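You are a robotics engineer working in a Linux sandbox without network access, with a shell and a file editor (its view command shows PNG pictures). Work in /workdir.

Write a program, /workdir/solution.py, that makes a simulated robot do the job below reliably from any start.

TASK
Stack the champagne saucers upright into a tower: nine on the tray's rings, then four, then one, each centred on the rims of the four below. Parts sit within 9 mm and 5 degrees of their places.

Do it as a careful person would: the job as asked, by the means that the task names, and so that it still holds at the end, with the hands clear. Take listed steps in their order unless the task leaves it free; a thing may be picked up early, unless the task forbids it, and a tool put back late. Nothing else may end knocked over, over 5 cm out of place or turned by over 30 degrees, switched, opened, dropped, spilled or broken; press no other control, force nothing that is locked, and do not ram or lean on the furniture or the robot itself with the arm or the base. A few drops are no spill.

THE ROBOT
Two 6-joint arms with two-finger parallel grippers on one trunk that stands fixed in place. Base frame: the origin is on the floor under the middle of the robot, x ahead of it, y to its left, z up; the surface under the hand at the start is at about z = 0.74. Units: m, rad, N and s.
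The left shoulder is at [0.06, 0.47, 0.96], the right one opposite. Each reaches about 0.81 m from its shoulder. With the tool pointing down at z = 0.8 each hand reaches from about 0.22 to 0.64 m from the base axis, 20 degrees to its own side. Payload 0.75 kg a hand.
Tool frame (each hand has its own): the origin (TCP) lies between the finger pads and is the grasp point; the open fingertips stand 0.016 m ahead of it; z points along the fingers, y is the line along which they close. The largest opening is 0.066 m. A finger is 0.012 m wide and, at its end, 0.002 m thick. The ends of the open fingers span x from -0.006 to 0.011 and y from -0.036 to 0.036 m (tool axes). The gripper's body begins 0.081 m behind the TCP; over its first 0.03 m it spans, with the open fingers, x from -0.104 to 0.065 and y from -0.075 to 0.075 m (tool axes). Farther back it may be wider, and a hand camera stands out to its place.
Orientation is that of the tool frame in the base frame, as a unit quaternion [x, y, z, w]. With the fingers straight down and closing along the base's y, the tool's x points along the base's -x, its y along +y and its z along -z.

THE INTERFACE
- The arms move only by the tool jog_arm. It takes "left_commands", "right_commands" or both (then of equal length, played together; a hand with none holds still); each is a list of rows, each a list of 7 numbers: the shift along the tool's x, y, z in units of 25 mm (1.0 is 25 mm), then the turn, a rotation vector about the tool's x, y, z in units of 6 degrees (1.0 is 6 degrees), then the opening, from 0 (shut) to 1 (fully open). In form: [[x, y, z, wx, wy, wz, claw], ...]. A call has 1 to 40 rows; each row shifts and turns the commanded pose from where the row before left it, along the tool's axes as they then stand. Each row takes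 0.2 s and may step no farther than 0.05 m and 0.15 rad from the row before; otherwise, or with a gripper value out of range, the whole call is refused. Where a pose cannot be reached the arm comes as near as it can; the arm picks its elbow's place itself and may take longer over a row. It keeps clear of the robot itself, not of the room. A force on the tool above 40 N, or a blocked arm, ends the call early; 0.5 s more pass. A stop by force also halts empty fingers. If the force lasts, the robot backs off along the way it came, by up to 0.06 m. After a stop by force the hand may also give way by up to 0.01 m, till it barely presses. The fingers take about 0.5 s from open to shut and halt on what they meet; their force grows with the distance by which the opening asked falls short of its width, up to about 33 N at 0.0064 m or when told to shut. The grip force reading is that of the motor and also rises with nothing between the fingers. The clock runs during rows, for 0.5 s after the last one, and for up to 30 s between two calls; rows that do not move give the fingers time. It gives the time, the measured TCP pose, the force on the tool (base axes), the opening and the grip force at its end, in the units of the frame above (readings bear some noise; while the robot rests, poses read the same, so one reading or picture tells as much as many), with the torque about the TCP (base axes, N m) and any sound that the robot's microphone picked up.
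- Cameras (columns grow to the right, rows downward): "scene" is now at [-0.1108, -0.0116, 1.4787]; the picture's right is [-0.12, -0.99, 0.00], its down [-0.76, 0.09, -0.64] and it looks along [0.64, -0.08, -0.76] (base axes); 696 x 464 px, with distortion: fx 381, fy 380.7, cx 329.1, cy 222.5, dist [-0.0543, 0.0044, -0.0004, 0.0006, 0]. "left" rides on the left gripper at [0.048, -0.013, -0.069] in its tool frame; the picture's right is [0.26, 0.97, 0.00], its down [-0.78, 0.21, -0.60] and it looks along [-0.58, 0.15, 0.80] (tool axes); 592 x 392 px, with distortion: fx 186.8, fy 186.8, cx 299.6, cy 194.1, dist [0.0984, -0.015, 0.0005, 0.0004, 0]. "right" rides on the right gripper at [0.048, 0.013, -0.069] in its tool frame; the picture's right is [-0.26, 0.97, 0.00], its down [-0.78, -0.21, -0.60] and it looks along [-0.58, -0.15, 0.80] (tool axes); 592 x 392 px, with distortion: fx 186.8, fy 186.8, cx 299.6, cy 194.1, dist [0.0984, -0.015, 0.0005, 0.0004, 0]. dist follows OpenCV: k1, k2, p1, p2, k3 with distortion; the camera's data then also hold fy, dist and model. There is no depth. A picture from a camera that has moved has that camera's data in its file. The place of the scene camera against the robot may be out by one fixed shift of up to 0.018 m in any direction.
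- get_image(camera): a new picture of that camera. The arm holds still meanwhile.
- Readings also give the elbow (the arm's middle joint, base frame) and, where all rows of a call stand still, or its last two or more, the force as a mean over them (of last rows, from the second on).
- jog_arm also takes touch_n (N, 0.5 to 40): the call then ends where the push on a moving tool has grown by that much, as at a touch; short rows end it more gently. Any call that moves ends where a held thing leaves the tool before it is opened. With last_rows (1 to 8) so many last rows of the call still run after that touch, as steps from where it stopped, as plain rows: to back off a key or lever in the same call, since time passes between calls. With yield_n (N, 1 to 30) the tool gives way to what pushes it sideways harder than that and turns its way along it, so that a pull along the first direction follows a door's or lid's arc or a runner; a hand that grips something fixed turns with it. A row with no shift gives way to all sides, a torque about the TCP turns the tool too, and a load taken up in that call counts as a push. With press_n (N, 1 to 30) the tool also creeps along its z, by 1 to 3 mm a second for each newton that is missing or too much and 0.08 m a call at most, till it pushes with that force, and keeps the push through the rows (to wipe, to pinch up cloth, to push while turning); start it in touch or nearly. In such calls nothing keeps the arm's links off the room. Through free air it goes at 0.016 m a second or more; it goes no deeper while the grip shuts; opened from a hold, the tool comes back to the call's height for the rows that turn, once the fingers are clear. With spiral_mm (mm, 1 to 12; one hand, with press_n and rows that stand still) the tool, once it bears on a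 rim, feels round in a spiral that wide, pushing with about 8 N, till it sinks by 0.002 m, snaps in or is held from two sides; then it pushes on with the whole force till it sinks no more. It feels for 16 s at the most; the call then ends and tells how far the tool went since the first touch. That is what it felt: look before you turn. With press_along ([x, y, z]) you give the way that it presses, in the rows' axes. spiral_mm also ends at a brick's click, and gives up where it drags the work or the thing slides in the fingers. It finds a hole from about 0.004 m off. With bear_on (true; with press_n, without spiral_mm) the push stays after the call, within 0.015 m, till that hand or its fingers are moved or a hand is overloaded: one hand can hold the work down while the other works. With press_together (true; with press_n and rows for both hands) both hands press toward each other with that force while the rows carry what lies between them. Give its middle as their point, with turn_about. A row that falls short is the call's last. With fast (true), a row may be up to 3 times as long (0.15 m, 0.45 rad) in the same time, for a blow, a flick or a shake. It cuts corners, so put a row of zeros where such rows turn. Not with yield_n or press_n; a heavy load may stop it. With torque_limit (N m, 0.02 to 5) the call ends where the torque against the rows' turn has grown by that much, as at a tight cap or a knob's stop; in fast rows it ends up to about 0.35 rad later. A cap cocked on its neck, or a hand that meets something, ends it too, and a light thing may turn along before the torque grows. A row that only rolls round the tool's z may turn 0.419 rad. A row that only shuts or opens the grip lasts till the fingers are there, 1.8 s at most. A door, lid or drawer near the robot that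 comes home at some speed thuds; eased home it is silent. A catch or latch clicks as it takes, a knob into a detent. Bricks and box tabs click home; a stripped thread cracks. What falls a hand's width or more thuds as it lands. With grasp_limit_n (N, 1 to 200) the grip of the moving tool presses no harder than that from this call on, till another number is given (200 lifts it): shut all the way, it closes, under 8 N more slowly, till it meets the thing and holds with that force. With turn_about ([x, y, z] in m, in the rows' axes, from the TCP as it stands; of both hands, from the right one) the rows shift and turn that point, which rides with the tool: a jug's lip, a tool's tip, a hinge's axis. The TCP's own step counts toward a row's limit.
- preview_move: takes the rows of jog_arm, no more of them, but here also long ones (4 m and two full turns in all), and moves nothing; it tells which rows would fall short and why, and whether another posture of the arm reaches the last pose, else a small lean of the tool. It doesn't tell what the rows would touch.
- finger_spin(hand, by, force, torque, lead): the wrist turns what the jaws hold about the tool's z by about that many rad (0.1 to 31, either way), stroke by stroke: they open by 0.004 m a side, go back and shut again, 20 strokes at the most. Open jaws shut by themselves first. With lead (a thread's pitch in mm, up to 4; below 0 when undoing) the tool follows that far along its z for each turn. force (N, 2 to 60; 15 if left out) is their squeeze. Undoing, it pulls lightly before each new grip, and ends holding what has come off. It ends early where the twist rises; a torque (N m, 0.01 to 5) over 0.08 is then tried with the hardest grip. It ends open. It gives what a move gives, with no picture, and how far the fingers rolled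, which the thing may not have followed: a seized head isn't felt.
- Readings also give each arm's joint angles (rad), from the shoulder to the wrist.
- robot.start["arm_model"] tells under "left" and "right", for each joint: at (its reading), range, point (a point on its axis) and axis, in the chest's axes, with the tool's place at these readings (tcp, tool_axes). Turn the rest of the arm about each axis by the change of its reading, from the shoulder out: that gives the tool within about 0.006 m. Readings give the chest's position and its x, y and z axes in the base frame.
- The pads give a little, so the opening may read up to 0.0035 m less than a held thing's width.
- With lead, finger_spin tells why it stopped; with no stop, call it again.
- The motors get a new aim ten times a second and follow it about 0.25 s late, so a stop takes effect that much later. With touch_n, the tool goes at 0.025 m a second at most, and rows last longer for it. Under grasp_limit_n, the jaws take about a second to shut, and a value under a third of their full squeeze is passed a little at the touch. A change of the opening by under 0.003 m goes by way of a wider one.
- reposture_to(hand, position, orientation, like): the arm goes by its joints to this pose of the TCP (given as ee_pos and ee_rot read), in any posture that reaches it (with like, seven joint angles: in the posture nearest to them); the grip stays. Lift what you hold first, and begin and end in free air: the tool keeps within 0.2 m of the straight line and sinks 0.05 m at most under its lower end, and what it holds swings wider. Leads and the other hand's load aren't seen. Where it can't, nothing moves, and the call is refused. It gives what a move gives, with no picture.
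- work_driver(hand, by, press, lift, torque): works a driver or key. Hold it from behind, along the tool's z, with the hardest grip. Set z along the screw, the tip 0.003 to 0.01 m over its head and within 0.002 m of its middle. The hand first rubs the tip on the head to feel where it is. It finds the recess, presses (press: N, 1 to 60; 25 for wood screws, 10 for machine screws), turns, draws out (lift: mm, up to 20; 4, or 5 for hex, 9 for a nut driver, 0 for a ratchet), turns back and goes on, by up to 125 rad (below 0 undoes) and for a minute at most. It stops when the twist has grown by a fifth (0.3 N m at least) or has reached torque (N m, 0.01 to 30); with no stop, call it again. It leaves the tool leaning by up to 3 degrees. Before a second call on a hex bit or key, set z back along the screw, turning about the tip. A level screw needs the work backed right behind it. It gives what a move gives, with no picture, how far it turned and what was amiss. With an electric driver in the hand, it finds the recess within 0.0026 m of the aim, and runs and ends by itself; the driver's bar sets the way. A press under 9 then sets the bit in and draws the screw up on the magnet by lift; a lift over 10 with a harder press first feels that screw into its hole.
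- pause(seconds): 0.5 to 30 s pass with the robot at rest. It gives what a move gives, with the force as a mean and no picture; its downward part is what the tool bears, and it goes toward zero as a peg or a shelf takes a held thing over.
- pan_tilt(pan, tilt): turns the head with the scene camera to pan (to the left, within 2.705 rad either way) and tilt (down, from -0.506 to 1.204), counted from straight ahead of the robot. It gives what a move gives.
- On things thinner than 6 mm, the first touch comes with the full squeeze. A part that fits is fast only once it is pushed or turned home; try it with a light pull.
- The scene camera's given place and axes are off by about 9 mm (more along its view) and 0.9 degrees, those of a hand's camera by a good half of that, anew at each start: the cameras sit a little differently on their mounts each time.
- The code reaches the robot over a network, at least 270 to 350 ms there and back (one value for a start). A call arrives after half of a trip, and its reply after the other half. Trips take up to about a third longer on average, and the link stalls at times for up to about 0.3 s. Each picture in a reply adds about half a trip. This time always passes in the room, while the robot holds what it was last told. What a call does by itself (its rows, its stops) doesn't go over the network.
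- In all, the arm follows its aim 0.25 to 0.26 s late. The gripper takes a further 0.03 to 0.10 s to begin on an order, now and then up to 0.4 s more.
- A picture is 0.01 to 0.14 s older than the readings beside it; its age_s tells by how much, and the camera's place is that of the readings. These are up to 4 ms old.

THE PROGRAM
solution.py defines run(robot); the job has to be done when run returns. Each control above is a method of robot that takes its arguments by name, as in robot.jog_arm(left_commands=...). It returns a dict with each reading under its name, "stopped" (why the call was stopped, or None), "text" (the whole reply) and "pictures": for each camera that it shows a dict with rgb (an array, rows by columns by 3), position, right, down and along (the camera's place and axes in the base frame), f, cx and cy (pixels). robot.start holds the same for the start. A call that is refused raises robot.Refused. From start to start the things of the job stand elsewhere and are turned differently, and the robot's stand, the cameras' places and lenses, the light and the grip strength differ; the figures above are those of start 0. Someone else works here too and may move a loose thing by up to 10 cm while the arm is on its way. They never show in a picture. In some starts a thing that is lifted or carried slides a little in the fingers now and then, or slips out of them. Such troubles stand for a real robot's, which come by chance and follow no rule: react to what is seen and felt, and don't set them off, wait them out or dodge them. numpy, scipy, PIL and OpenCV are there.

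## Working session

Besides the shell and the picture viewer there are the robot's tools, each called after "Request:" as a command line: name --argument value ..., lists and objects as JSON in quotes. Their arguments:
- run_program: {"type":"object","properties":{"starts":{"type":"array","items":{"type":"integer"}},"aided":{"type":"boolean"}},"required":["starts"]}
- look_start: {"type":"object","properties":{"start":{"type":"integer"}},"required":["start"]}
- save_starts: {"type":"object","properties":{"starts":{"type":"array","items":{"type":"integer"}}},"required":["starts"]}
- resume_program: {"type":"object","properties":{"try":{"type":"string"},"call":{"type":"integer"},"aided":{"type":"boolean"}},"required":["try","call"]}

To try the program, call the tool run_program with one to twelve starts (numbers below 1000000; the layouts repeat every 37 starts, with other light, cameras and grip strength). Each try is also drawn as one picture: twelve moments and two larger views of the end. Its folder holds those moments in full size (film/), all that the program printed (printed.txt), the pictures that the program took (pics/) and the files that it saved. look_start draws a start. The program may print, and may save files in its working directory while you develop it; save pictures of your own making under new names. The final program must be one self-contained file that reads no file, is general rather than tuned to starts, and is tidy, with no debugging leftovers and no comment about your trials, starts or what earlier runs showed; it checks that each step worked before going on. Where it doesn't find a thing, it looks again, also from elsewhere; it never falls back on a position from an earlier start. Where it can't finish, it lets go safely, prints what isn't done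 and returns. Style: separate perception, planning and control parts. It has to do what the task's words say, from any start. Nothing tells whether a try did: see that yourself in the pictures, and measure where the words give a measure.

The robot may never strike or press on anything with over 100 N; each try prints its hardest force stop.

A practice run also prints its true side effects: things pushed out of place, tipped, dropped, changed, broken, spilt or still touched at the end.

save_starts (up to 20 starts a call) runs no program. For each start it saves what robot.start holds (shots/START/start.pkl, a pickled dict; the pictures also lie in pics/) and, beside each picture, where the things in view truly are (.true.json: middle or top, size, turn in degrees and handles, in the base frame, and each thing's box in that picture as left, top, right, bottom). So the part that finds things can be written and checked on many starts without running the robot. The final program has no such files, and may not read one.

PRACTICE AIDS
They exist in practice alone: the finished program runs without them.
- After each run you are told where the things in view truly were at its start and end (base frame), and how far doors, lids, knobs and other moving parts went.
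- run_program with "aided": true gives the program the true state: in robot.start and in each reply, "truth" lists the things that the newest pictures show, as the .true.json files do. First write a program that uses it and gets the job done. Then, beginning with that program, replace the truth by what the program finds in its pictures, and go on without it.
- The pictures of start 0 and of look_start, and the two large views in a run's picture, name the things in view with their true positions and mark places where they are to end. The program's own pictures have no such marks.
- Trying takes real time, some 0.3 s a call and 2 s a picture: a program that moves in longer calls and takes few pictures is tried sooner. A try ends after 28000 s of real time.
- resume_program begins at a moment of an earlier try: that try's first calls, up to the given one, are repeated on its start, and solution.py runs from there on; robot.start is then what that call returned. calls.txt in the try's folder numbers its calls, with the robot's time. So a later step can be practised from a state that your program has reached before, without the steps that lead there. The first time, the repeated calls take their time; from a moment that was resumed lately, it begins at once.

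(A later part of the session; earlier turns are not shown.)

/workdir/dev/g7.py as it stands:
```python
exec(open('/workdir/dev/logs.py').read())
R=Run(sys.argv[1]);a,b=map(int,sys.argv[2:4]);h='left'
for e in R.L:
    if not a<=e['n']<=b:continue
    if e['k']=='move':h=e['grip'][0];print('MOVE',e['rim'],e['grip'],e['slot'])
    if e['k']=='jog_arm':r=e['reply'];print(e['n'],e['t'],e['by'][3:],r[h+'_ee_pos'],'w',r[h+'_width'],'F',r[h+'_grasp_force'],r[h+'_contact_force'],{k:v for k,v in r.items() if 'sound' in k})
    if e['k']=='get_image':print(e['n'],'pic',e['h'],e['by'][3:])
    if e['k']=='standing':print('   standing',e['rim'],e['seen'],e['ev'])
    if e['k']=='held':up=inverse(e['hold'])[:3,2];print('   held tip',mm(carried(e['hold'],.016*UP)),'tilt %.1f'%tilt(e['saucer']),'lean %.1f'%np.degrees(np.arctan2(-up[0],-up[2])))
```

Request:
run_program --starts '[69,83,84,85,90,91,94,95,98,103,105,107]'

```text
start 69: the program ran to its end; ended at 699 s after 322 calls; force stops 0; side effects: none; picture: runs/017_start69/film.png
truly, at the start (base frame, m): tower tray middle [0.391, -0.037, 0.747], turned -86.0 degrees; champagne saucer middle [0.299, 0.195, 0.79], turned -85.0 degrees; champagne saucer middle [0.434, 0.186, 0.79], turned -70.0 degrees; champagne saucer middle [0.556, 0.246, 0.79], turned 87.0 degrees; champagne saucer middle [0.651, 0.229, 0.79], turned -90.0 degrees; champagne saucer middle [0.309, 0.308, 0.79], turned 167.0 degrees; champagne saucer middle [0.428, 0.301, 0.79], turned 3.0 degrees; champagne saucer middle [0.626, 0.059, 0.79], turned -157.0 degrees; champagne saucer middle [0.278, -0.266, 0.79], turned -88.0 degrees; champagne saucer middle [0.391, -0.258, 0.79], turned -75.0 degrees; champagne saucer middle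 [0.523, -0.262, 0.79], turned -89.0 degrees; champagne saucer middle [0.639, -0.244, 0.79], turned 42.0 degrees; champagne saucer middle [0.296, -0.39, 0.79], turned 54.0 degrees; champagne saucer middle [0.415, -0.367, 0.79], turned 90.0 degrees; champagne saucer middle [0.526, -0.371, 0.79], turned 178.0 degrees
truly, at the end (base frame, m): tower tray middle [0.391, -0.037, 0.747], turned -86.0 degrees; champagne saucer middle [0.47, 0.054, 0.795], turned 173.0 degrees; champagne saucer middle [0.431, 0.01, 0.895], turned -116.0 degrees; champagne saucer middle [0.344, 0.005, 0.895], turned 28.0 degrees; champagne saucer middle [0.309, -0.129, 0.795], turned -126.0 degrees; champagne saucer middle [0.391, -0.036, 0.795], turned 35.0 degrees; champagne saucer middle [0.304, -0.042, 0.795], turned -137.0 degrees; champagne saucer middle [0.395, -0.121, 0.795], turned 180.0 degrees; champagne saucer middle [0.482, -0.117, 0.795], turned 19.0 degrees; champagne saucer middle [0.384, 0.049, 0.795], turned -4.0 degrees; champagne saucer middle [0.437, -0.077, 0.895], turned -53.0 degrees; champagne saucer middle [0.35, -0.084, 0.895], turned 57.0 degrees; champagne saucer middle [0.477, -0.031, 0.795], turned 175.0 degrees; champagne saucer middle [0.299, 0.042, 0.795], turned -134.0 degrees; champagne saucer middle [0.389, -0.037, 0.995], turned -111.0 degrees; light switch rocker middle [0.684, -0.35, 1.193], turned to 7.0 degrees (shut -7.0, open 7.0)
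truly, parts that move: light switch rocker turns from -7 (shut) to 7 (open) degrees: 7 at the start, 7 to 7 on the way, 7 at the end
survey 41 29 29 14
60:1 79:0 99:2 118:0 137:1 157:0 176:1 196:0 216:2 [2 0 1 1 0 0 0 1 2] 237:1 257:1 276:1 296:1 [1 1 1 1] 318:1 [1] The tower stands; the farthest saucer is seen 2 mm off its place.
real 1151 cpu 122 calls 322 sim 699

start 83: the program ran to its end; ended at 743 s after 341 calls; force stops 0; side effects: none; picture: runs/017_start83/film.png
truly, at the start (base frame, m): tower tray middle [0.452, -0.034, 0.747], turned -91.0 degrees; champagne saucer middle [0.33, 0.182, 0.79], turned -88.0 degrees; champagne saucer middle [0.454, 0.184, 0.79], turned -87.0 degrees; champagne saucer middle [0.557, 0.178, 0.79], turned -98.0 degrees; champagne saucer middle [0.669, 0.138, 0.79], turned -165.0 degrees; champagne saucer middle [0.342, 0.312, 0.79], turned -84.0 degrees; champagne saucer middle [0.458, 0.291, 0.79], turned 77.0 degrees; champagne saucer middle [0.631, 0.3, 0.79], turned -70.0 degrees; champagne saucer middle [0.413, -0.265, 0.79], turned -94.0 degrees; champagne saucer middle [0.669, -0.211, 0.79], turned -98.0 degrees; champagne saucer middle [0.546, -0.248, 0.79], turned 81.0 degrees; champagne saucer middle [0.699, -0.059, 0.79], turned 101.0 degrees; champagne saucer middle [0.375, -0.395, 0.79], turned -97.0 degrees; champagne saucer middle [0.553, -0.361, 0.79], turned 98.0 degrees; champagne saucer middle [0.672, -0.371, 0.79], turned -169.0 degrees
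truly, at the end (base frame, m): tower tray middle [0.452, -0.034, 0.747], turned -91.0 degrees; champagne saucer middle [0.454, 0.052, 0.795], turned 159.0 degrees; champagne saucer middle [0.364, -0.031, 0.795], turned -131.0 degrees; champagne saucer middle [0.41, 0.011, 0.895], turned -122.0 degrees; champagne saucer middle [0.363, -0.117, 0.795], turned 174.0 degrees; champagne saucer middle [0.451, -0.033, 0.795], turned 149.0 degrees; champagne saucer middle [0.541, 0.051, 0.795], turned -56.0 degrees; champagne saucer middle [0.495, 0.008, 0.895], turned -112.0 degrees; champagne saucer middle [0.535, -0.122, 0.795], turned -52.0 degrees; champagne saucer middle [0.407, -0.077, 0.895], turned -86.0 degrees; champagne saucer middle [0.494, -0.08, 0.895], turned 115.0 degrees; champagne saucer middle [0.368, 0.051, 0.795], turned -168.0 degrees; champagne saucer middle [0.449, -0.12, 0.795], turned 27.0 degrees; champagne saucer middle [0.536, -0.035, 0.795], turned -142.0 degrees; champagne saucer middle [0.451, -0.034, 0.995], turned -145.0 degrees
survey 41 32 31 12
61:1 80:2 100:2 120:1 While carrying: the saucer has slid in the fingers
147:1 168:2 188:2 208:1 227:1 [1 1 2 2 1 2 2 2 1] 255:1 275:0 294:1 314:1 [2 1 1 0] 337:1 [1] The tower stands; the farthest saucer is seen 2 mm off its place.
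real 1210 cpu 126 calls 341 sim 743

start 84: the program ran to its end; ended at 789 s after 344 calls; force stops 0; side effects: none; picture: runs/017_start84/film.png
truly, at the start (base frame, m): tower tray middle [0.532, 0.024, 0.747], turned -92.0 degrees; champagne saucer middle [0.298, 0.064, 0.79], turned -98.0 degrees; champagne saucer middle [0.287, 0.193, 0.79], turned -99.0 degrees; champagne saucer middle [0.441, 0.257, 0.79], turned -95.0 degrees; champagne saucer middle [0.609, 0.234, 0.79], turned -95.0 degrees; champagne saucer middle [0.294, 0.33, 0.79], turned 41.0 degrees; champagne saucer middle [0.425, 0.377, 0.79], turned -1.0 degrees; champagne saucer middle [0.605, 0.351, 0.79], turned -88.0 degrees; champagne saucer middle [0.27, -0.223, 0.79], turned -85.0 degrees; champagne saucer middle [0.305, -0.113, 0.79], turned 13.0 degrees; champagne saucer middle [0.417, -0.207, 0.79], turned -7.0 degrees; champagne saucer middle [0.577, -0.21, 0.79], turned -72.0 degrees; champagne saucer middle [0.321, -0.341, 0.79], turned -110.0 degrees; champagne saucer middle [0.448, -0.342, 0.79], turned 4.0 degrees; champagne saucer middle [0.575, -0.336, 0.79], turned 112.0 degrees
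truly, at the end (base frame, m): tower tray middle [0.532, 0.024, 0.747], turned -92.0 degrees; champagne saucer middle [0.49, 0.069, 0.895], turned -103.0 degrees; champagne saucer middle [0.447, 0.113, 0.795], turned 172.0 degrees; champagne saucer middle [0.532, 0.025, 0.795], turned -146.0 degrees; champagne saucer middle [0.622, 0.11, 0.795], turned -100.0 degrees; champagne saucer middle [0.619, 0.024, 0.795], turned -108.0 degrees; champagne saucer middle [0.531, 0.024, 0.995], turned 170.0 degrees; champagne saucer middle [0.532, 0.111, 0.795], turned -91.0 degrees; champagne saucer middle [0.576, -0.023, 0.895], turned 55.0 degrees; champagne saucer middle [0.574, 0.067, 0.895], turned 25.0 degrees; champagne saucer middle [0.529, -0.062, 0.795], turned 30.0 degrees; champagne saucer middle [0.486, -0.018, 0.895], turned -58.0 degrees; champagne saucer middle [0.615, -0.065, 0.795], turned 36.0 degrees; champagne saucer middle [0.445, 0.027, 0.795], turned 75.0 degrees; champagne saucer middle [0.444, -0.062, 0.795], turned 129.0 degrees
truly, parts that move: light switch rocker turns from -7 (shut) to 7 (open) degrees: 7 at the start, 7 to 7 on the way, 7 at the end
survey 41 33 29 13
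61:1 82:2 Looking again: the saucer is no longer where it was
survey 91 33 31 12
110:2 129:2 149:2 168:2 187:2 207:2 227:1 [2 1 2 2 2 2 2 1 3] 259:2 280:4 299:1 319:1 [1 1 4 2] 341:2 [2] The tower stands; the farthest saucer is seen 4 mm off its place.
real 1250 cpu 133 calls 344 sim 788

start 85: the program ran to its end; ended at 752 s after 339 calls; force stops 0; side effects: none; picture: runs/017_start85/film.png
truly, at the start (base frame, m): tower tray middle [0.343, 0.019, 0.747], turned -94.0 degrees; champagne saucer middle [0.234, 0.253, 0.79], turned -90.0 degrees; champagne saucer middle [0.391, 0.271, 0.79], turned -87.0 degrees; champagne saucer middle [0.589, 0.043, 0.79], turned -60.0 degrees; champagne saucer middle [0.546, 0.231, 0.79], turned -89.0 degrees; champagne saucer middle [0.239, 0.37, 0.79], turned 29.0 degrees; champagne saucer middle [0.37, 0.377, 0.79], turned -94.0 degrees; champagne saucer middle [0.496, 0.352, 0.79], turned -96.0 degrees; champagne saucer middle [0.248, -0.219, 0.79], turned -96.0 degrees; champagne saucer middle [0.353, -0.204, 0.79], turned -90.0 degrees; champagne saucer middle [0.458, -0.214, 0.79], turned -97.0 degrees; champagne saucer middle [0.578, -0.088, 0.79], turned 126.0 degrees; champagne saucer middle [0.263, -0.351, 0.79], turned -87.0 degrees; champagne saucer middle [0.391, -0.334, 0.79], turned 38.0 degrees; champagne saucer middle [0.56, -0.31, 0.79], turned -180.0 degrees; light switch rocker middle [0.634, -0.3, 1.193], turned to 7.0 degrees (shut -7.0, open 7.0)
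truly, at the end (base frame, m): tower tray middle [0.343, 0.019, 0.747], turned -94.0 degrees; champagne saucer middle [0.424, -0.073, 0.795], turned 169.0 degrees; champagne saucer middle [0.337, -0.067, 0.795], turned -159.0 degrees; champagne saucer middle [0.25, -0.062, 0.795], turned 2.0 degrees; champagne saucer middle [0.383, -0.028, 0.895], turned -125.0 degrees; champagne saucer middle [0.435, 0.101, 0.795], turned -96.0 degrees; champagne saucer middle [0.256, 0.024, 0.795], turned -176.0 degrees; champagne saucer middle [0.342, 0.018, 0.995], turned -169.0 degrees; champagne saucer middle [0.349, 0.105, 0.795], turned 7.0 degrees; champagne saucer middle [0.303, 0.065, 0.895], turned -31.0 degrees; champagne saucer middle [0.389, 0.058, 0.895], turned -49.0 degrees; champagne saucer middle [0.296, -0.021, 0.895], turned 155.0 degrees; champagne saucer middle [0.343, 0.019, 0.795], turned 45.0 degrees; champagne saucer middle [0.263, 0.112, 0.795], turned -161.0 degrees; champagne saucer middle [0.43, 0.013, 0.795], turned -161.0 degrees; light switch rocker middle [0.634, -0.3, 1.193], turned to 7.0 degrees (shut -7.0, open 7.0)
truly, parts that move: light switch rocker turns from -7 (shut) to 7 (open) degrees: 7 at the start, 7 to 7 on the way, 7 at the end
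survey 40 32 30 20
Looking again: the saucer is no longer where it was
survey 48 31 29 19
67:1 88:1 107:2 127:1 147:1 166:1 187:1 207:1 226:1 [1 1 1 1 1 1 1 1 2] 253:1 273:1 292:1 311:1 [1 1 1 1] 335:1 [1] The tower stands; the farthest saucer is seen 2 mm off its place.
real 1213 cpu 135 calls 339 sim 751

start 90: the program ran to its end; ended at 756 s after 338 calls; force stops 0; side effects: none; picture: runs/017_start90/film.png
truly, at the start (base frame, m): tower tray middle [0.396, -0.098, 0.747], turned 1.0 degrees; champagne saucer middle [0.287, 0.17, 0.79], turned 73.0 degrees; champagne saucer middle [0.456, 0.126, 0.79], turned -85.0 degrees; champagne saucer middle [0.593, 0.127, 0.79], turned 140.0 degrees; champagne saucer middle [0.607, -0.021, 0.79], turned 2.0 degrees; champagne saucer middle [0.273, 0.297, 0.79], turned 13.0 degrees; champagne saucer middle [0.432, 0.246, 0.79], turned 124.0 degrees; champagne saucer middle [0.6, 0.254, 0.79], turned 25.0 degrees; champagne saucer middle [0.27, -0.321, 0.79], turned -92.0 degrees; champagne saucer middle [0.41, -0.308, 0.79], turned -88.0 degrees; champagne saucer middle [0.524, -0.314, 0.79], turned -96.0 degrees; champagne saucer middle [0.635, -0.166, 0.79], turned -92.0 degrees; champagne saucer middle [0.323, -0.443, 0.79], turned -85.0 degrees; champagne saucer middle [0.461, -0.429, 0.79], turned -88.0 degrees; champagne saucer middle [0.61, -0.434, 0.79], turned -37.0 degrees; light switch rocker middle [0.684, -0.4, 1.193], turned to 7.0 degrees (shut -7.0, open 7.0)
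truly, at the end (base frame, m): tower tray middle [0.396, -0.098, 0.747], turned 1.0 degrees; champagne saucer middle [0.397, -0.1, 0.995], turned 41.0 degrees; champagne saucer middle [0.308, -0.013, 0.795], turned -116.0 degrees; champagne saucer middle [0.352, -0.055, 0.895], turned 110.0 degrees; champagne saucer middle [0.481, -0.009, 0.795], turned -25.0 degrees; champagne saucer middle [0.396, -0.012, 0.795], turned -109.0 degrees; champagne saucer middle [0.308, -0.098, 0.795], turned 55.0 degrees; champagne saucer middle [0.396, -0.097, 0.795], turned -34.0 degrees; champagne saucer middle [0.483, -0.097, 0.795], turned 4.0 degrees; champagne saucer middle [0.395, -0.185, 0.795], turned -56.0 degrees; champagne saucer middle [0.441, -0.142, 0.895], turned -54.0 degrees; champagne saucer middle [0.482, -0.183, 0.795], turned -103.0 degrees; champagne saucer middle [0.31, -0.186, 0.795], turned 7.0 degrees; champagne saucer middle [0.44, -0.055, 0.895], turned -22.0 degrees; champagne saucer middle [0.354, -0.143, 0.895], turned -25.0 degrees; light switch rocker middle [0.684, -0.4, 1.193], turned to 7.0 degrees (shut -7.0, open 7.0)
truly, parts that move: light switch rocker turns from -7 (shut) to 7 (open) degrees: 7 at the start, 7 to 7 on the way, 7 at the end
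survey 42 29 28 16
61:1 80:2 101:2 120:2 Looking again: the saucer is no longer where it was
survey 129 30 29 16
149:1 168:0 187:1 206:1 226:1 [1 1 1 2 0 1 2 1 2] 251:1 270:0 289:1 309:0 [1 0 1 0] 334:1 [1] The tower stands; the farthest saucer is seen 2 mm off its place.
real 1237 cpu 126 calls 338 sim 756

start 91: the program ran to its end; ended at 671 s after 326 calls; force stops 0; side effects: none; picture: runs/017_start91/film.png
truly, at the start (base frame, m): tower tray middle [0.419, -0.104, 0.747], turned -90.0 degrees; champagne saucer middle [0.269, 0.152, 0.79], turned -92.0 degrees; champagne saucer middle [0.387, 0.126, 0.79], turned 33.0 degrees; champagne saucer middle [0.65, -0.086, 0.79], turned -93.0 degrees; champagne saucer middle [0.573, 0.138, 0.79], turned 169.0 degrees; champagne saucer middle [0.306, 0.294, 0.79], turned 123.0 degrees; champagne saucer middle [0.448, 0.259, 0.79], turned 12.0 degrees; champagne saucer middle [0.608, 0.265, 0.79], turned -142.0 degrees; champagne saucer middle [0.273, -0.316, 0.79], turned -85.0 degrees; champagne saucer middle [0.393, -0.312, 0.79], turned -93.0 degrees; champagne saucer middle [0.54, -0.336, 0.79], turned -92.0 degrees; champagne saucer middle [0.643, -0.347, 0.79], turned 83.0 degrees; champagne saucer middle [0.302, -0.444, 0.79], turned -40.0 degrees; champagne saucer middle [0.42, -0.436, 0.79], turned -87.0 degrees; champagne saucer middle [0.588, -0.459, 0.79], turned 94.0 degrees; light switch rocker middle [0.684, -0.4, 1.193], turned to 7.0 degrees (shut -7.0, open 7.0)
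truly, at the end (base frame, m): tower tray middle [0.419, -0.104, 0.747], turned -90.0 degrees; champagne saucer middle [0.375, -0.147, 0.895], turned -140.0 degrees; champagne saucer middle [0.333, -0.017, 0.795], turned 0.0 degrees; champagne saucer middle [0.505, -0.018, 0.795], turned -123.0 degrees; champagne saucer middle [0.376, -0.061, 0.895], turned 146.0 degrees; champagne saucer middle [0.42, -0.105, 0.795], turned -47.0 degrees; champagne saucer middle [0.334, -0.102, 0.795], turned -53.0 degrees; champagne saucer middle [0.417, -0.017, 0.795], turned -175.0 degrees; champagne saucer middle [0.421, -0.104, 0.995], turned 26.0 degrees; champagne saucer middle [0.333, -0.191, 0.795], turned -54.0 degrees; champagne saucer middle [0.461, -0.062, 0.895], turned -24.0 degrees; champagne saucer middle [0.507, -0.191, 0.795], turned 161.0 degrees; champagne saucer middle [0.505, -0.103, 0.795], turned 77.0 degrees; champagne saucer middle [0.462, -0.147, 0.895], turned 43.0 degrees; champagne saucer middle [0.418, -0.188, 0.795], turned 106.0 degrees; light switch rocker middle [0.684, -0.4, 1.193], turned to 7.0 degrees (shut -7.0, open 7.0)
truly, parts that move: light switch rocker turns from -7 (shut) to 7 (open) degrees: 7 at the start, 7 to 7 on the way, 7 at the end
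survey 40 34 31 21
59:1 78:0 97:0 116:2 138:2 157:2 176:1 198:1 220:1 [1 1 1 2 2 2 0 1 0] 243:2 262:1 281:1 301:1 [1 1 2 1] 323:2 [2] The tower stands; the farthest saucer is seen 2 mm off its place.
real 1118 cpu 121 calls 326 sim 671

start 94: the program ran to its end; ended at 696 s after 329 calls; force stops 0; side effects: none; picture: runs/017_start94/film.png
truly, at the start (base frame, m): tower tray middle [0.418, -0.131, 0.747], turned -87.0 degrees; champagne saucer middle [0.268, 0.096, 0.79], turned -89.0 degrees; champagne saucer middle [0.393, 0.088, 0.79], turned -84.0 degrees; champagne saucer middle [0.537, 0.1, 0.79], turned -91.0 degrees; champagne saucer middle [0.658, 0.057, 0.79], turned 35.0 degrees; champagne saucer middle [0.309, 0.216, 0.79], turned 45.0 degrees; champagne saucer middle [0.434, 0.201, 0.79], turned -91.0 degrees; champagne saucer middle [0.565, 0.207, 0.79], turned 85.0 degrees; champagne saucer middle [0.333, -0.348, 0.79], turned -91.0 degrees; champagne saucer middle [0.451, -0.483, 0.79], turned -76.0 degrees; champagne saucer middle [0.64, -0.102, 0.79], turned 101.0 degrees; champagne saucer middle [0.646, -0.305, 0.79], turned -82.0 degrees; champagne saucer middle [0.315, -0.499, 0.79], turned 56.0 degrees; champagne saucer middle [0.54, -0.341, 0.79], turned 1.0 degrees; champagne saucer middle [0.606, -0.494, 0.79], turned -102.0 degrees; light switch rocker middle [0.684, -0.45, 1.193], turned to 7.0 degrees (shut -7.0, open 7.0)
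truly, at the end (base frame, m): tower tray middle [0.418, -0.131, 0.747], turned -87.0 degrees; champagne saucer middle [0.457, -0.086, 0.895], turned -150.0 degrees; champagne saucer middle [0.418, -0.131, 0.995], turned -105.0 degrees; champagne saucer middle [0.371, -0.091, 0.895], turned -132.0 degrees; champagne saucer middle [0.418, -0.13, 0.795], turned 19.0 degrees; champagne saucer middle [0.331, -0.135, 0.795], turned -95.0 degrees; champagne saucer middle [0.326, -0.049, 0.795], turned -141.0 degrees; champagne saucer middle [0.413, -0.044, 0.795], turned 63.0 degrees; champagne saucer middle [0.422, -0.218, 0.795], turned -44.0 degrees; champagne saucer middle [0.463, -0.172, 0.895], turned 8.0 degrees; champagne saucer middle [0.504, -0.128, 0.795], turned 76.0 degrees; champagne saucer middle [0.507, -0.215, 0.795], turned -91.0 degrees; champagne saucer middle [0.378, -0.178, 0.895], turned -164.0 degrees; champagne saucer middle [0.5, -0.042, 0.795], turned 52.0 degrees; champagne saucer middle [0.335, -0.222, 0.795], turned -118.0 degrees; light switch rocker middle [0.684, -0.45, 1.193], turned to 7.0 degrees (shut -7.0, open 7.0)
truly, parts that move: light switch rocker turns from -7 (shut) to 7 (open) degrees: 7 at the start, 7 to 7 on the way, 7 at the end
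survey 41 30 27 13
60:2 79:2 98:3 118:1 137:1 157:1 176:1 196:1 216:1 [1 1 1 1 1 1 3 2 2] 241:0 260:1 282:3 304:1 [3 1 1 0] 326:1 [1] The tower stands; the farthest saucer is seen 3 mm off its place.
real 1162 cpu 125 calls 329 sim 696

start 95: the program ran to its end; ended at 824 s after 385 calls; force stops 0; side effects: none; picture: runs/017_start95/film.png
truly, at the start (base frame, m): tower tray middle [0.426, -0.123, 0.747], turned -90.0 degrees; champagne saucer middle [0.325, 0.117, 0.79], turned -99.0 degrees; champagne saucer middle [0.447, 0.08, 0.79], turned -90.0 degrees; champagne saucer middle [0.56, 0.081, 0.79], turned -95.0 degrees; champagne saucer middle [0.686, 0.091, 0.79], turned 153.0 degrees; champagne saucer middle [0.348, 0.24, 0.79], turned -98.0 degrees; champagne saucer middle [0.473, 0.205, 0.79], turned -25.0 degrees; champagne saucer middle [0.629, 0.225, 0.79], turned -70.0 degrees; champagne saucer middle [0.333, -0.367, 0.79], turned -73.0 degrees; champagne saucer middle [0.558, -0.339, 0.79], turned -69.0 degrees; champagne saucer middle [0.68, -0.117, 0.79], turned -21.0 degrees; champagne saucer middle [0.686, -0.363, 0.79], turned 77.0 degrees; champagne saucer middle [0.318, -0.48, 0.79], turned -90.0 degrees; champagne saucer middle [0.455, -0.488, 0.79], turned -93.0 degrees; champagne saucer middle [0.646, -0.483, 0.79], turned -30.0 degrees; light switch rocker middle [0.734, -0.45, 1.193], turned to 7.0 degrees (shut -7.0, open 7.0)
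truly, at the end (base frame, m): tower tray middle [0.426, -0.123, 0.747], turned -90.0 degrees; champagne saucer middle [0.427, -0.124, 0.995], turned -130.0 degrees; champagne saucer middle [0.512, -0.038, 0.795], turned -113.0 degrees; champagne saucer middle [0.339, -0.034, 0.795], turned -113.0 degrees; champagne saucer middle [0.339, -0.209, 0.795], turned 170.0 degrees; champagne saucer middle [0.427, -0.036, 0.795], turned 146.0 degrees; champagne saucer middle [0.34, -0.126, 0.795], turned -102.0 degrees; champagne saucer middle [0.384, -0.079, 0.895], turned -106.0 degrees; champagne saucer middle [0.512, -0.122, 0.795], turned 48.0 degrees; champagne saucer middle [0.468, -0.167, 0.895], turned -32.0 degrees; champagne saucer middle [0.425, -0.207, 0.795], turned -155.0 degrees; champagne saucer middle [0.424, -0.124, 0.795], turned 59.0 degrees; champagne saucer middle [0.513, -0.209, 0.795], turned 22.0 degrees; champagne saucer middle [0.469, -0.08, 0.895], turned -14.0 degrees; champagne saucer middle [0.382, -0.167, 0.895], turned -4.0 degrees
truly, parts that move: light switch rocker turns from -7 (shut) to 7 (open) degrees: 7 at the start, 7 to 7 on the way, 7 at the end
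survey 41 30 29 15
Looking again: the saucer is no longer where it was
survey 49 29 28 17
69:2 88:2 107:2 128:0 147:2 170:1 190:4 While carrying: the saucer has slid while it was set down
While carrying: the saucer has slid while it was set down
231:0 252:5 FIX (0, -1.0, -1.0) 272:2 [2 4 1 2 2 1 1 2 0] 300:2 320:2 339:2 359:0 [2 0 2 2] 382:2 [2] The tower stands; the farthest saucer is seen 4 mm off its place.
real 1302 cpu 141 calls 385 sim 824

start 98: the program ran to its end; ended at 712 s after 335 calls; force stops 0; side effects: none; picture: runs/017_start98/film.png
truly, at the start (base frame, m): tower tray middle [0.473, 0.004, 0.747], turned -90.0 degrees; champagne saucer middle [0.332, 0.22, 0.79], turned -90.0 degrees; champagne saucer middle [0.46, 0.213, 0.79], turned -89.0 degrees; champagne saucer middle [0.57, 0.227, 0.79], turned -2.0 degrees; champagne saucer middle [0.688, 0.152, 0.79], turned 106.0 degrees; champagne saucer middle [0.346, 0.354, 0.79], turned -108.0 degrees; champagne saucer middle [0.47, 0.338, 0.79], turned -109.0 degrees; champagne saucer middle [0.65, 0.344, 0.79], turned -41.0 degrees; champagne saucer middle [0.347, -0.216, 0.79], turned -87.0 degrees; champagne saucer middle [0.451, -0.212, 0.79], turned -89.0 degrees; champagne saucer middle [0.561, -0.216, 0.79], turned -96.0 degrees; champagne saucer middle [0.692, -0.156, 0.79], turned -164.0 degrees; champagne saucer middle [0.331, -0.34, 0.79], turned -97.0 degrees; champagne saucer middle [0.48, -0.335, 0.79], turned -103.0 degrees; champagne saucer middle [0.664, -0.328, 0.79], turned 175.0 degrees; light switch rocker middle [0.734, -0.3, 1.193], turned to 7.0 degrees (shut -7.0, open 7.0)
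truly, at the end (base frame, m): tower tray middle [0.473, 0.004, 0.747], turned -90.0 degrees; champagne saucer middle [0.473, 0.09, 0.795], turned -180.0 degrees; champagne saucer middle [0.558, 0.09, 0.795], turned -120.0 degrees; champagne saucer middle [0.428, 0.047, 0.895], turned -23.0 degrees; champagne saucer middle [0.471, 0.003, 0.995], turned 94.0 degrees; champagne saucer middle [0.472, 0.004, 0.795], turned 122.0 degrees; champagne saucer middle [0.385, -0.084, 0.795], turned 172.0 degrees; champagne saucer middle [0.515, 0.047, 0.895], turned -62.0 degrees; champagne saucer middle [0.387, 0.091, 0.795], turned -20.0 degrees; champagne saucer middle [0.472, -0.081, 0.795], turned -54.0 degrees; champagne saucer middle [0.515, -0.038, 0.895], turned -76.0 degrees; champagne saucer middle [0.559, 0.004, 0.795], turned -150.0 degrees; champagne saucer middle [0.559, -0.082, 0.795], turned 16.0 degrees; champagne saucer middle [0.386, 0.004, 0.795], turned -37.0 degrees; champagne saucer middle [0.429, -0.04, 0.895], turned -170.0 degrees
truly, parts that move: light switch rocker turns from -7 (shut) to 7 (open) degrees: 7 at the start, 7 to 7 on the way, 7 at the end
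survey 41 31 30 13
60:1 80:1 100:2 119:1 140:1 162:2 183:1 203:1 224:2 [2 1 1 2 1 1 1 1 2] 248:0 268:1 287:1 307:1 [1 1 0 1] 332:1 [1] The tower stands; the farthest saucer is seen 2 mm off its place.
real 1197 cpu 120 calls 335 sim 712

start 103: the program ran to its end; ended at 700 s after 330 calls; force stops 0; side effects: none; picture: runs/017_start103/film.png
truly, at the start (base frame, m): tower tray middle [0.443, 0.004, 0.747], turned -88.0 degrees; champagne saucer middle [0.329, 0.234, 0.79], turned -97.0 degrees; champagne saucer middle [0.449, 0.219, 0.79], turned -83.0 degrees; champagne saucer middle [0.568, 0.219, 0.79], turned -98.0 degrees; champagne saucer middle [0.672, 0.185, 0.79], turned -91.0 degrees; champagne saucer middle [0.359, 0.338, 0.79], turned -93.0 degrees; champagne saucer middle [0.502, 0.338, 0.79], turned -63.0 degrees; champagne saucer middle [0.638, 0.35, 0.79], turned 164.0 degrees; champagne saucer middle [0.336, -0.215, 0.79], turned -96.0 degrees; champagne saucer middle [0.466, -0.212, 0.79], turned -97.0 degrees; champagne saucer middle [0.57, -0.245, 0.79], turned -85.0 degrees; champagne saucer middle [0.694, 0.05, 0.79], turned -134.0 degrees; champagne saucer middle [0.38, -0.337, 0.79], turned -99.0 degrees; champagne saucer middle [0.549, -0.366, 0.79], turned 148.0 degrees; champagne saucer middle [0.685, -0.268, 0.79], turned 113.0 degrees
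truly, at the end (base frame, m): tower tray middle [0.443, 0.004, 0.747], turned -88.0 degrees; champagne saucer middle [0.53, 0.004, 0.795], turned 158.0 degrees; champagne saucer middle [0.527, 0.095, 0.795], turned -120.0 degrees; champagne saucer middle [0.397, 0.046, 0.895], turned -139.0 degrees; champagne saucer middle [0.443, 0.004, 0.995], turned -112.0 degrees; champagne saucer middle [0.359, -0.084, 0.795], turned 127.0 degrees; champagne saucer middle [0.442, 0.091, 0.795], turned -113.0 degrees; champagne saucer middle [0.485, 0.047, 0.895], turned 124.0 degrees; champagne saucer middle [0.354, 0.088, 0.795], turned 0.0 degrees; champagne saucer middle [0.356, 0.0, 0.795], turned -47.0 degrees; champagne saucer middle [0.487, -0.04, 0.895], turned -54.0 degrees; champagne saucer middle [0.443, -0.081, 0.795], turned -105.0 degrees; champagne saucer middle [0.443, 0.005, 0.795], turned 24.0 degrees; champagne saucer middle [0.4, -0.04, 0.895], turned -149.0 degrees; champagne saucer middle [0.531, -0.082, 0.795], turned 179.0 degrees
survey 41 32 29 15
60:3 82:3 101:3 121:1 141:2 162:2 182:0 202:0 221:1 [0 1 0 3 2 2 1 3 3] 245:2 265:2 284:0 304:1 [1 0 2 2] 327:1 [1] The tower stands; the farthest saucer is seen 3 mm off its place.
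real 1162 cpu 121 calls 330 sim 700

start 105: the program ran to its end; ended at 680 s after 328 calls; force stops 0; side effects: none; picture: runs/017_start105/film.png
truly, at the start (base frame, m): tower tray middle [0.466, -0.055, 0.747], turned -90.0 degrees; champagne saucer middle [0.339, 0.187, 0.79], turned -106.0 degrees; champagne saucer middle [0.457, 0.189, 0.79], turned -83.0 degrees; champagne saucer middle [0.575, 0.211, 0.79], turned -81.0 degrees; champagne saucer middle [0.678, 0.078, 0.79], turned 174.0 degrees; champagne saucer middle [0.332, 0.313, 0.79], turned -97.0 degrees; champagne saucer middle [0.464, 0.311, 0.79], turned 173.0 degrees; champagne saucer middle [0.651, 0.327, 0.79], turned -4.0 degrees; champagne saucer middle [0.348, -0.263, 0.79], turned -89.0 degrees; champagne saucer middle [0.51, -0.271, 0.79], turned -69.0 degrees; champagne saucer middle [0.68, -0.07, 0.79], turned -97.0 degrees; champagne saucer middle [0.685, -0.204, 0.79], turned -140.0 degrees; champagne saucer middle [0.335, -0.377, 0.79], turned -176.0 degrees; champagne saucer middle [0.569, -0.4, 0.79], turned 177.0 degrees; champagne saucer middle [0.681, -0.364, 0.79], turned -79.0 degrees
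truly, at the end (base frame, m): tower tray middle [0.466, -0.055, 0.747], turned -90.0 degrees; champagne saucer middle [0.378, -0.055, 0.795], turned -155.0 degrees; champagne saucer middle [0.379, 0.033, 0.795], turned -114.0 degrees; champagne saucer middle [0.508, -0.012, 0.895], turned -128.0 degrees; champagne saucer middle [0.38, -0.14, 0.795], turned 157.0 degrees; champagne saucer middle [0.466, 0.032, 0.795], turned 145.0 degrees; champagne saucer middle [0.465, -0.053, 0.795], turned 94.0 degrees; champagne saucer middle [0.423, -0.012, 0.895], turned -20.0 degrees; champagne saucer middle [0.466, -0.14, 0.795], turned 1.0 degrees; champagne saucer middle [0.424, -0.098, 0.895], turned -20.0 degrees; champagne saucer middle [0.548, 0.029, 0.795], turned -79.0 degrees; champagne saucer middle [0.508, -0.098, 0.895], turned -131.0 degrees; champagne saucer middle [0.551, -0.056, 0.795], turned -39.0 degrees; champagne saucer middle [0.464, -0.055, 0.995], turned -131.0 degrees; champagne saucer middle [0.552, -0.141, 0.795], turned -80.0 degrees
truly, parts that move: light switch rocker turns from -7 (shut) to 7 (open) degrees: 7 at the start, 7 to 7 on the way, 7 at the end
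survey 40 29 29 10
61:3 82:2 102:2 123:1 143:1 162:0 182:1 201:1 220:1 [1 1 1 1 1 0 2 2 3] 242:2 264:1 283:1 303:1 [1 1 1 2] 325:1 [1] The tower stands; the farthest saucer is seen 3 mm off its place.
real 1133 cpu 119 calls 328 sim 679

start 107: the program ran to its end; ended at 781 s after 341 calls; force stops 0; side effects: none; picture: runs/017_start107/film.png
truly, at the start (base frame, m): tower tray middle [0.323, -0.143, 0.747], turned -179.0 degrees; champagne saucer middle [0.238, 0.075, 0.79], turned -92.0 degrees; champagne saucer middle [0.348, 0.089, 0.79], turned -77.0 degrees; champagne saucer middle [0.473, 0.079, 0.79], turned 102.0 degrees; champagne saucer middle [0.598, -0.109, 0.79], turned 20.0 degrees; champagne saucer middle [0.237, 0.181, 0.79], turned -170.0 degrees; champagne saucer middle [0.376, 0.209, 0.79], turned -79.0 degrees; champagne saucer middle [0.507, 0.209, 0.79], turned -139.0 degrees; champagne saucer middle [0.245, -0.353, 0.79], turned -93.0 degrees; champagne saucer middle [0.348, -0.361, 0.79], turned -90.0 degrees; champagne saucer middle [0.472, -0.361, 0.79], turned 180.0 degrees; champagne saucer middle [0.587, -0.366, 0.79], turned -92.0 degrees; champagne saucer middle [0.23, -0.477, 0.79], turned -114.0 degrees; champagne saucer middle [0.361, -0.47, 0.79], turned -8.0 degrees; champagne saucer middle [0.521, -0.479, 0.79], turned 155.0 degrees
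truly, at the end (base frame, m): tower tray middle [0.323, -0.143, 0.747], turned -179.0 degrees; champagne saucer middle [0.32, -0.057, 0.795], turned -162.0 degrees; champagne saucer middle [0.282, -0.189, 0.895], turned -94.0 degrees; champagne saucer middle [0.365, -0.099, 0.895], turned 60.0 degrees; champagne saucer middle [0.324, -0.145, 0.995], turned 32.0 degrees; champagne saucer middle [0.323, -0.143, 0.795], turned 26.0 degrees; champagne saucer middle [0.408, -0.053, 0.795], turned -133.0 degrees; champagne saucer middle [0.278, -0.102, 0.895], turned 170.0 degrees; champagne saucer middle [0.409, -0.14, 0.795], turned 18.0 degrees; champagne saucer middle [0.412, -0.228, 0.795], turned 5.0 degrees; champagne saucer middle [0.367, -0.186, 0.895], turned -120.0 degrees; champagne saucer middle [0.24, -0.231, 0.795], turned 33.0 degrees; champagne saucer middle [0.234, -0.056, 0.795], turned 12.0 degrees; champagne saucer middle [0.237, -0.146, 0.795], turned 156.0 degrees; champagne saucer middle [0.325, -0.228, 0.795], turned 176.0 degrees; light switch rocker middle [0.634, -0.45, 1.193], turned to 7.0 degrees (shut -7.0, open 7.0)
truly, parts that move: light switch rocker turns from -7 (shut) to 7 (open) degrees: 7 at the start, 7 to 7 on the way, 7 at the end
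survey 42 37 36 13
61:0 80:2 101:1 120:1 139:1 161:2 181:3 200:2 223:1 [1 2 3 2 1 1 0 2 1] 246:1 Looking again: the saucer is no longer where it was
survey 255 38 37 13
274:2 296:2 317:0 [0 2 1 2] 338:1 [1] The tower stands; the farthest saucer is seen 3 mm off its place.
real 1299 cpu 131 calls 341 sim 781
```

```bash
cd /workdir && ls && cat build.sh && wc -l src/*.py && python dev/g7.py 017_start95 185 235
```

```text
build.sh
dev
pics
runs
shots
solution.py
src
start0
tmp
cd /workdir; if [ "$1" = final ]; then cat src/[0-9]*.py > solution.py; else cat src/[0-9]*.py dev/tail.py > solution.py; fi
  182 src/10_geometry.py
  162 src/20_tray.py
  243 src/30_glass.py
  323 src/40_planning.py
  127 src/50_control.py
  368 src/60_job.py
 1405 total
185 412.0 ['deliver', 'lower_onto', 'approach', 'settle', 'follow'] [0.2891, -0.1359, 0.8514] w 0.0044 F 32.9 [-0.7, -0.1, -1.0] {}
186 413.1 ['deliver', 'lower_onto', 'approach', 'settle', 'follow'] [0.2879, -0.1365, 0.8504] w 0.0044 F 33.1 [-2.2, 6.7, -1.7] {}
187 414.1 ['deliver', 'lower_onto', 'approach', 'settle', 'follow'] [0.2876, -0.1379, 0.8489] w 0.0044 F 32.8 [0.4, -1.1, 1.0] {}
188 415.6 ['let_go', 'set_opening'] [0.2874, -0.137, 0.847] w 0.0224 F 0.1 [-1.5, 5.3, -0.8] {}
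189 417.5 ['let_go', 'rise', 'follow'] [0.2883, -0.1381, 0.8975] w 0.0224 F 0.1 [-0.4, 1.6, -1.8] {}
190 pic left ['confirm', 'see_standing', 'look']
   standing [ 0.345  -0.1157  0.845 ] [ 0.3469 -0.1196  0.845 ] 0.48345720549243076
MOVE [0.55  0.092 0.84 ] ('left', -1, np.float64(0.3490658503988659)) (0, -1.0, 1.0)
191 422.3 ['pick', 'travel', 'follow'] [0.5127, 0.0486, 0.8875] w 0.0224 F 0.0 [4.5, -4.8, -1.0] {}
192 pic left ['pick', 'see_standing', 'look']
   standing [0.55  0.092 0.84 ] [0.5606 0.0943 0.84  ] 0.4416625582045758
193 425.3 ['pick', 'approach', 'settle', 'follow'] [0.52, 0.0508, 0.8676] w 0.0224 F 0.1 [-4.2, 3.3, 0.3] {}
194 pic left ['pick', 'see_standing', 'look']
   standing [0.5606 0.0943 0.84  ] [0.5606 0.0949 0.84  ] 0.41374472856383976
195 428.6 ['pick', 'approach', 'settle', 'follow'] [0.5209, 0.0508, 0.8409] w 0.0224 F 0.1 [-1.5, 1.4, 1.7] {}
196 430.3 ['pick', 'set_opening'] [0.5222, 0.0501, 0.8413] w 0.0048 F 32.8 [1.3, -2.3, 4.6] {}
197 432.1 ['deliver', 'rise', 'follow'] [0.5227, 0.0515, 0.8825] w 0.0048 F 32.7 [0.8, -0.7, -3.4] {}
198 pic left ['deliver', 'check_hold', 'look']
   held tip ( 35.7   6.2 -20.0) tilt 4.0 lean 17.9
199 437.9 ['deliver', 'lower_onto', 'travel', 'follow'] [0.2914, -0.0642, 0.9689] w 0.0048 F 33.5 [2.2, -7.2, -1.7] {}
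200 pic left ['deliver', 'lower_onto', 'check_hold', 'look']
   held tip ( 35.7   6.6 -19.5) tilt 0.5 lean 17.9
201 442.0 ['deliver', 'lower_onto', 'follow'] [0.2901, -0.0609, 0.8876] w 0.0048 F 33.1 [-0.1, -0.7, 0.9] {}
202 443.1 ['deliver', 'lower_onto', 'approach', 'settle', 'follow'] [0.2902, -0.0622, 0.8673] w 0.0048 F 33.0 [0.2, 0.3, 0.4] {}
203 444.7 ['deliver', 'lower_onto', 'approach', 'settle', 'follow'] [0.2886, -0.0646, 0.8535] w 0.0048 F 32.8 [0.3, -1.1, 1.0] {}
204 pic left ['deliver', 'lower_onto', 'check_hold', 'look']
   held tip ( 35.8   6.6 -19.3) tilt 0.1 lean 18.0
205 448.1 ['deliver', 'lower_onto', 'approach', 'settle', 'follow'] [0.288, -0.0645, 0.8485] w 0.0048 F 33.4 [0.4, -0.3, 0.5] {}
206 449.2 ['deliver', 'lower_onto', 'approach', 'settle', 'follow'] [0.2873, -0.0631, 0.8475] w 0.0048 F 32.8 [1.1, -4.9, -2.2] {}
207 450.2 ['deliver', 'lower_onto', 'approach', 'settle', 'follow'] [0.2889, -0.0632, 0.8493] w 0.0048 F 33.2 [-0.3, -2.4, -3.6] {}
208 451.3 ['deliver', 'lower_onto', 'approach', 'settle', 'follow'] [0.2897, -0.0617, 0.8461] w 0.0044 F 33.0 [1.5, 0.1, 0.6] {}
209 453.3 ['deliver', 'rise', 'follow'] [0.2901, -0.0611, 0.8908] w 0.0048 F 33.4 [-0.5, -1.2, -4.2] {}
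210 pic left ['deliver', 'check_hold', 'look']
   held tip ( 36.9   6.5 -20.0) tilt 1.1 lean 16.9
211 457.6 ['deliver', 'lower_onto', 'travel', 'follow'] [0.2917, -0.0573, 0.9687] w 0.0048 F 33.5 [1.0, -6.8, -1.2] {}
212 pic left ['deliver', 'lower_onto', 'check_hold', 'look']
   held tip ( 36.4   7.6 -18.5) tilt 0.2 lean 17.0
213 461.6 ['deliver', 'lower_onto', 'follow'] [0.2908, -0.0592, 0.8894] w 0.0048 F 32.9 [1.1, -0.4, 1.4] {}
214 462.7 ['deliver', 'lower_onto', 'approach', 'settle', 'follow'] [0.2888, -0.0583, 0.8696] w 0.0044 F 33.3 [1.0, -1.8, 0.9] {}
215 464.4 ['deliver', 'lower_onto', 'approach', 'settle', 'follow'] [0.2881, -0.0588, 0.8551] w 0.0048 F 32.9 [0.5, -0.8, -0.4] {}
216 pic left ['deliver', 'lower_onto', 'check_hold', 'look']
   held tip ( 36.5   7.2 -18.7) tilt 0.3 lean 17.1
217 467.4 ['deliver', 'lower_onto', 'approach', 'settle', 'follow'] [0.2865, -0.0585, 0.8494] w 0.0044 F 32.8 [0.4, -0.2, 0.3] {}
218 468.5 ['deliver', 'lower_onto', 'approach', 'settle', 'follow'] [0.2863, -0.0585, 0.8452] w 0.0044 F 32.7 [-0.4, 0.2, -0.4] {}
219 470.5 ['deliver', 'rise', 'follow'] [0.2859, -0.0586, 0.8913] w 0.0044 F 33.1 [-0.6, -0.8, -4.3] {}
220 pic left ['deliver', 'check_hold', 'look']
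   held tip ( 36.4   7.3 -19.0) tilt 0.2 lean 17.1
221 474.4 ['deliver', 'lower_onto', 'travel', 'follow'] [0.2914, -0.0561, 0.9669] w 0.0044 F 33.3 [-1.1, 0.7, -0.2] {}
222 pic left ['deliver', 'lower_onto', 'check_hold', 'look']
   held tip ( 36.4   7.4 -19.0) tilt 0.1 lean 17.0
223 478.4 ['deliver', 'lower_onto', 'follow'] [0.2916, -0.0598, 0.8903] w 0.0044 F 32.9 [-0.4, -1.3, 0.0] {}
224 479.5 ['deliver', 'lower_onto', 'approach', 'settle', 'follow'] [0.2874, -0.0595, 0.8699] w 0.0044 F 33.3 [0.5, -0.9, 0.5] {}
225 481.1 ['deliver', 'lower_onto', 'approach', 'settle', 'follow'] [0.2864, -0.0588, 0.8552] w 0.0044 F 32.5 [0.2, -0.1, -0.1] {}
226 pic left ['deliver', 'lower_onto', 'check_hold', 'look']
   held tip ( 36.4   7.3 -18.3) tilt 0.5 lean 17.1
227 484.2 ['deliver', 'lower_onto', 'approach', 'settle', 'follow'] [0.2875, -0.0581, 0.8502] w 0.0044 F 33.4 [-0.1, -0.3, 1.3] {}
228 485.2 ['deliver', 'lower_onto', 'approach', 'settle', 'follow'] [0.2874, -0.0574, 0.8451] w 0.0044 F 32.8 [-0.5, 1.6, -0.4] {}
229 486.7 ['let_go', 'set_opening'] [0.2873, -0.0587, 0.8449] w 0.0214 F 0.1 [-0.8, 0.1, 1.1] {}
230 488.8 ['let_go', 'rise', 'follow'] [0.289, -0.0616, 0.8932] w 0.0214 F 0.0 [0.7, -1.0, -1.8] {}
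231 pic left ['confirm', 'see_standing', 'look']
   standing [ 0.343  -0.0293  0.845 ] [ 0.3429 -0.029   0.845 ] 0.5360707775908548
MOVE [0.656 0.01  0.84 ] ('left', -1, np.float64(0.9075712110370514)) (0, -1.0, -1.0)
232 494.4 ['pick', 'travel', 'follow'] [0.6127, -0.0229, 0.8883] w 0.0214 F 0.0 [1.0, -0.5, 2.3] {}
233 pic left ['pick', 'see_standing', 'look']
   standing [0.656 0.01  0.84 ] [0.6699 0.0069 0.84  ] 0.2717177509791654
234 497.6 ['pick', 'approach', 'settle', 'follow'] [0.6232, -0.0266, 0.8705] w 0.0214 F 0.0 [-0.8, 1.1, 0.9] {}
235 pic left ['pick', 'see_standing', 'look']
   standing [0.6699 0.0069 0.84  ] [0.6704 0.0062 0.84  ] 0.2184946872846626
```

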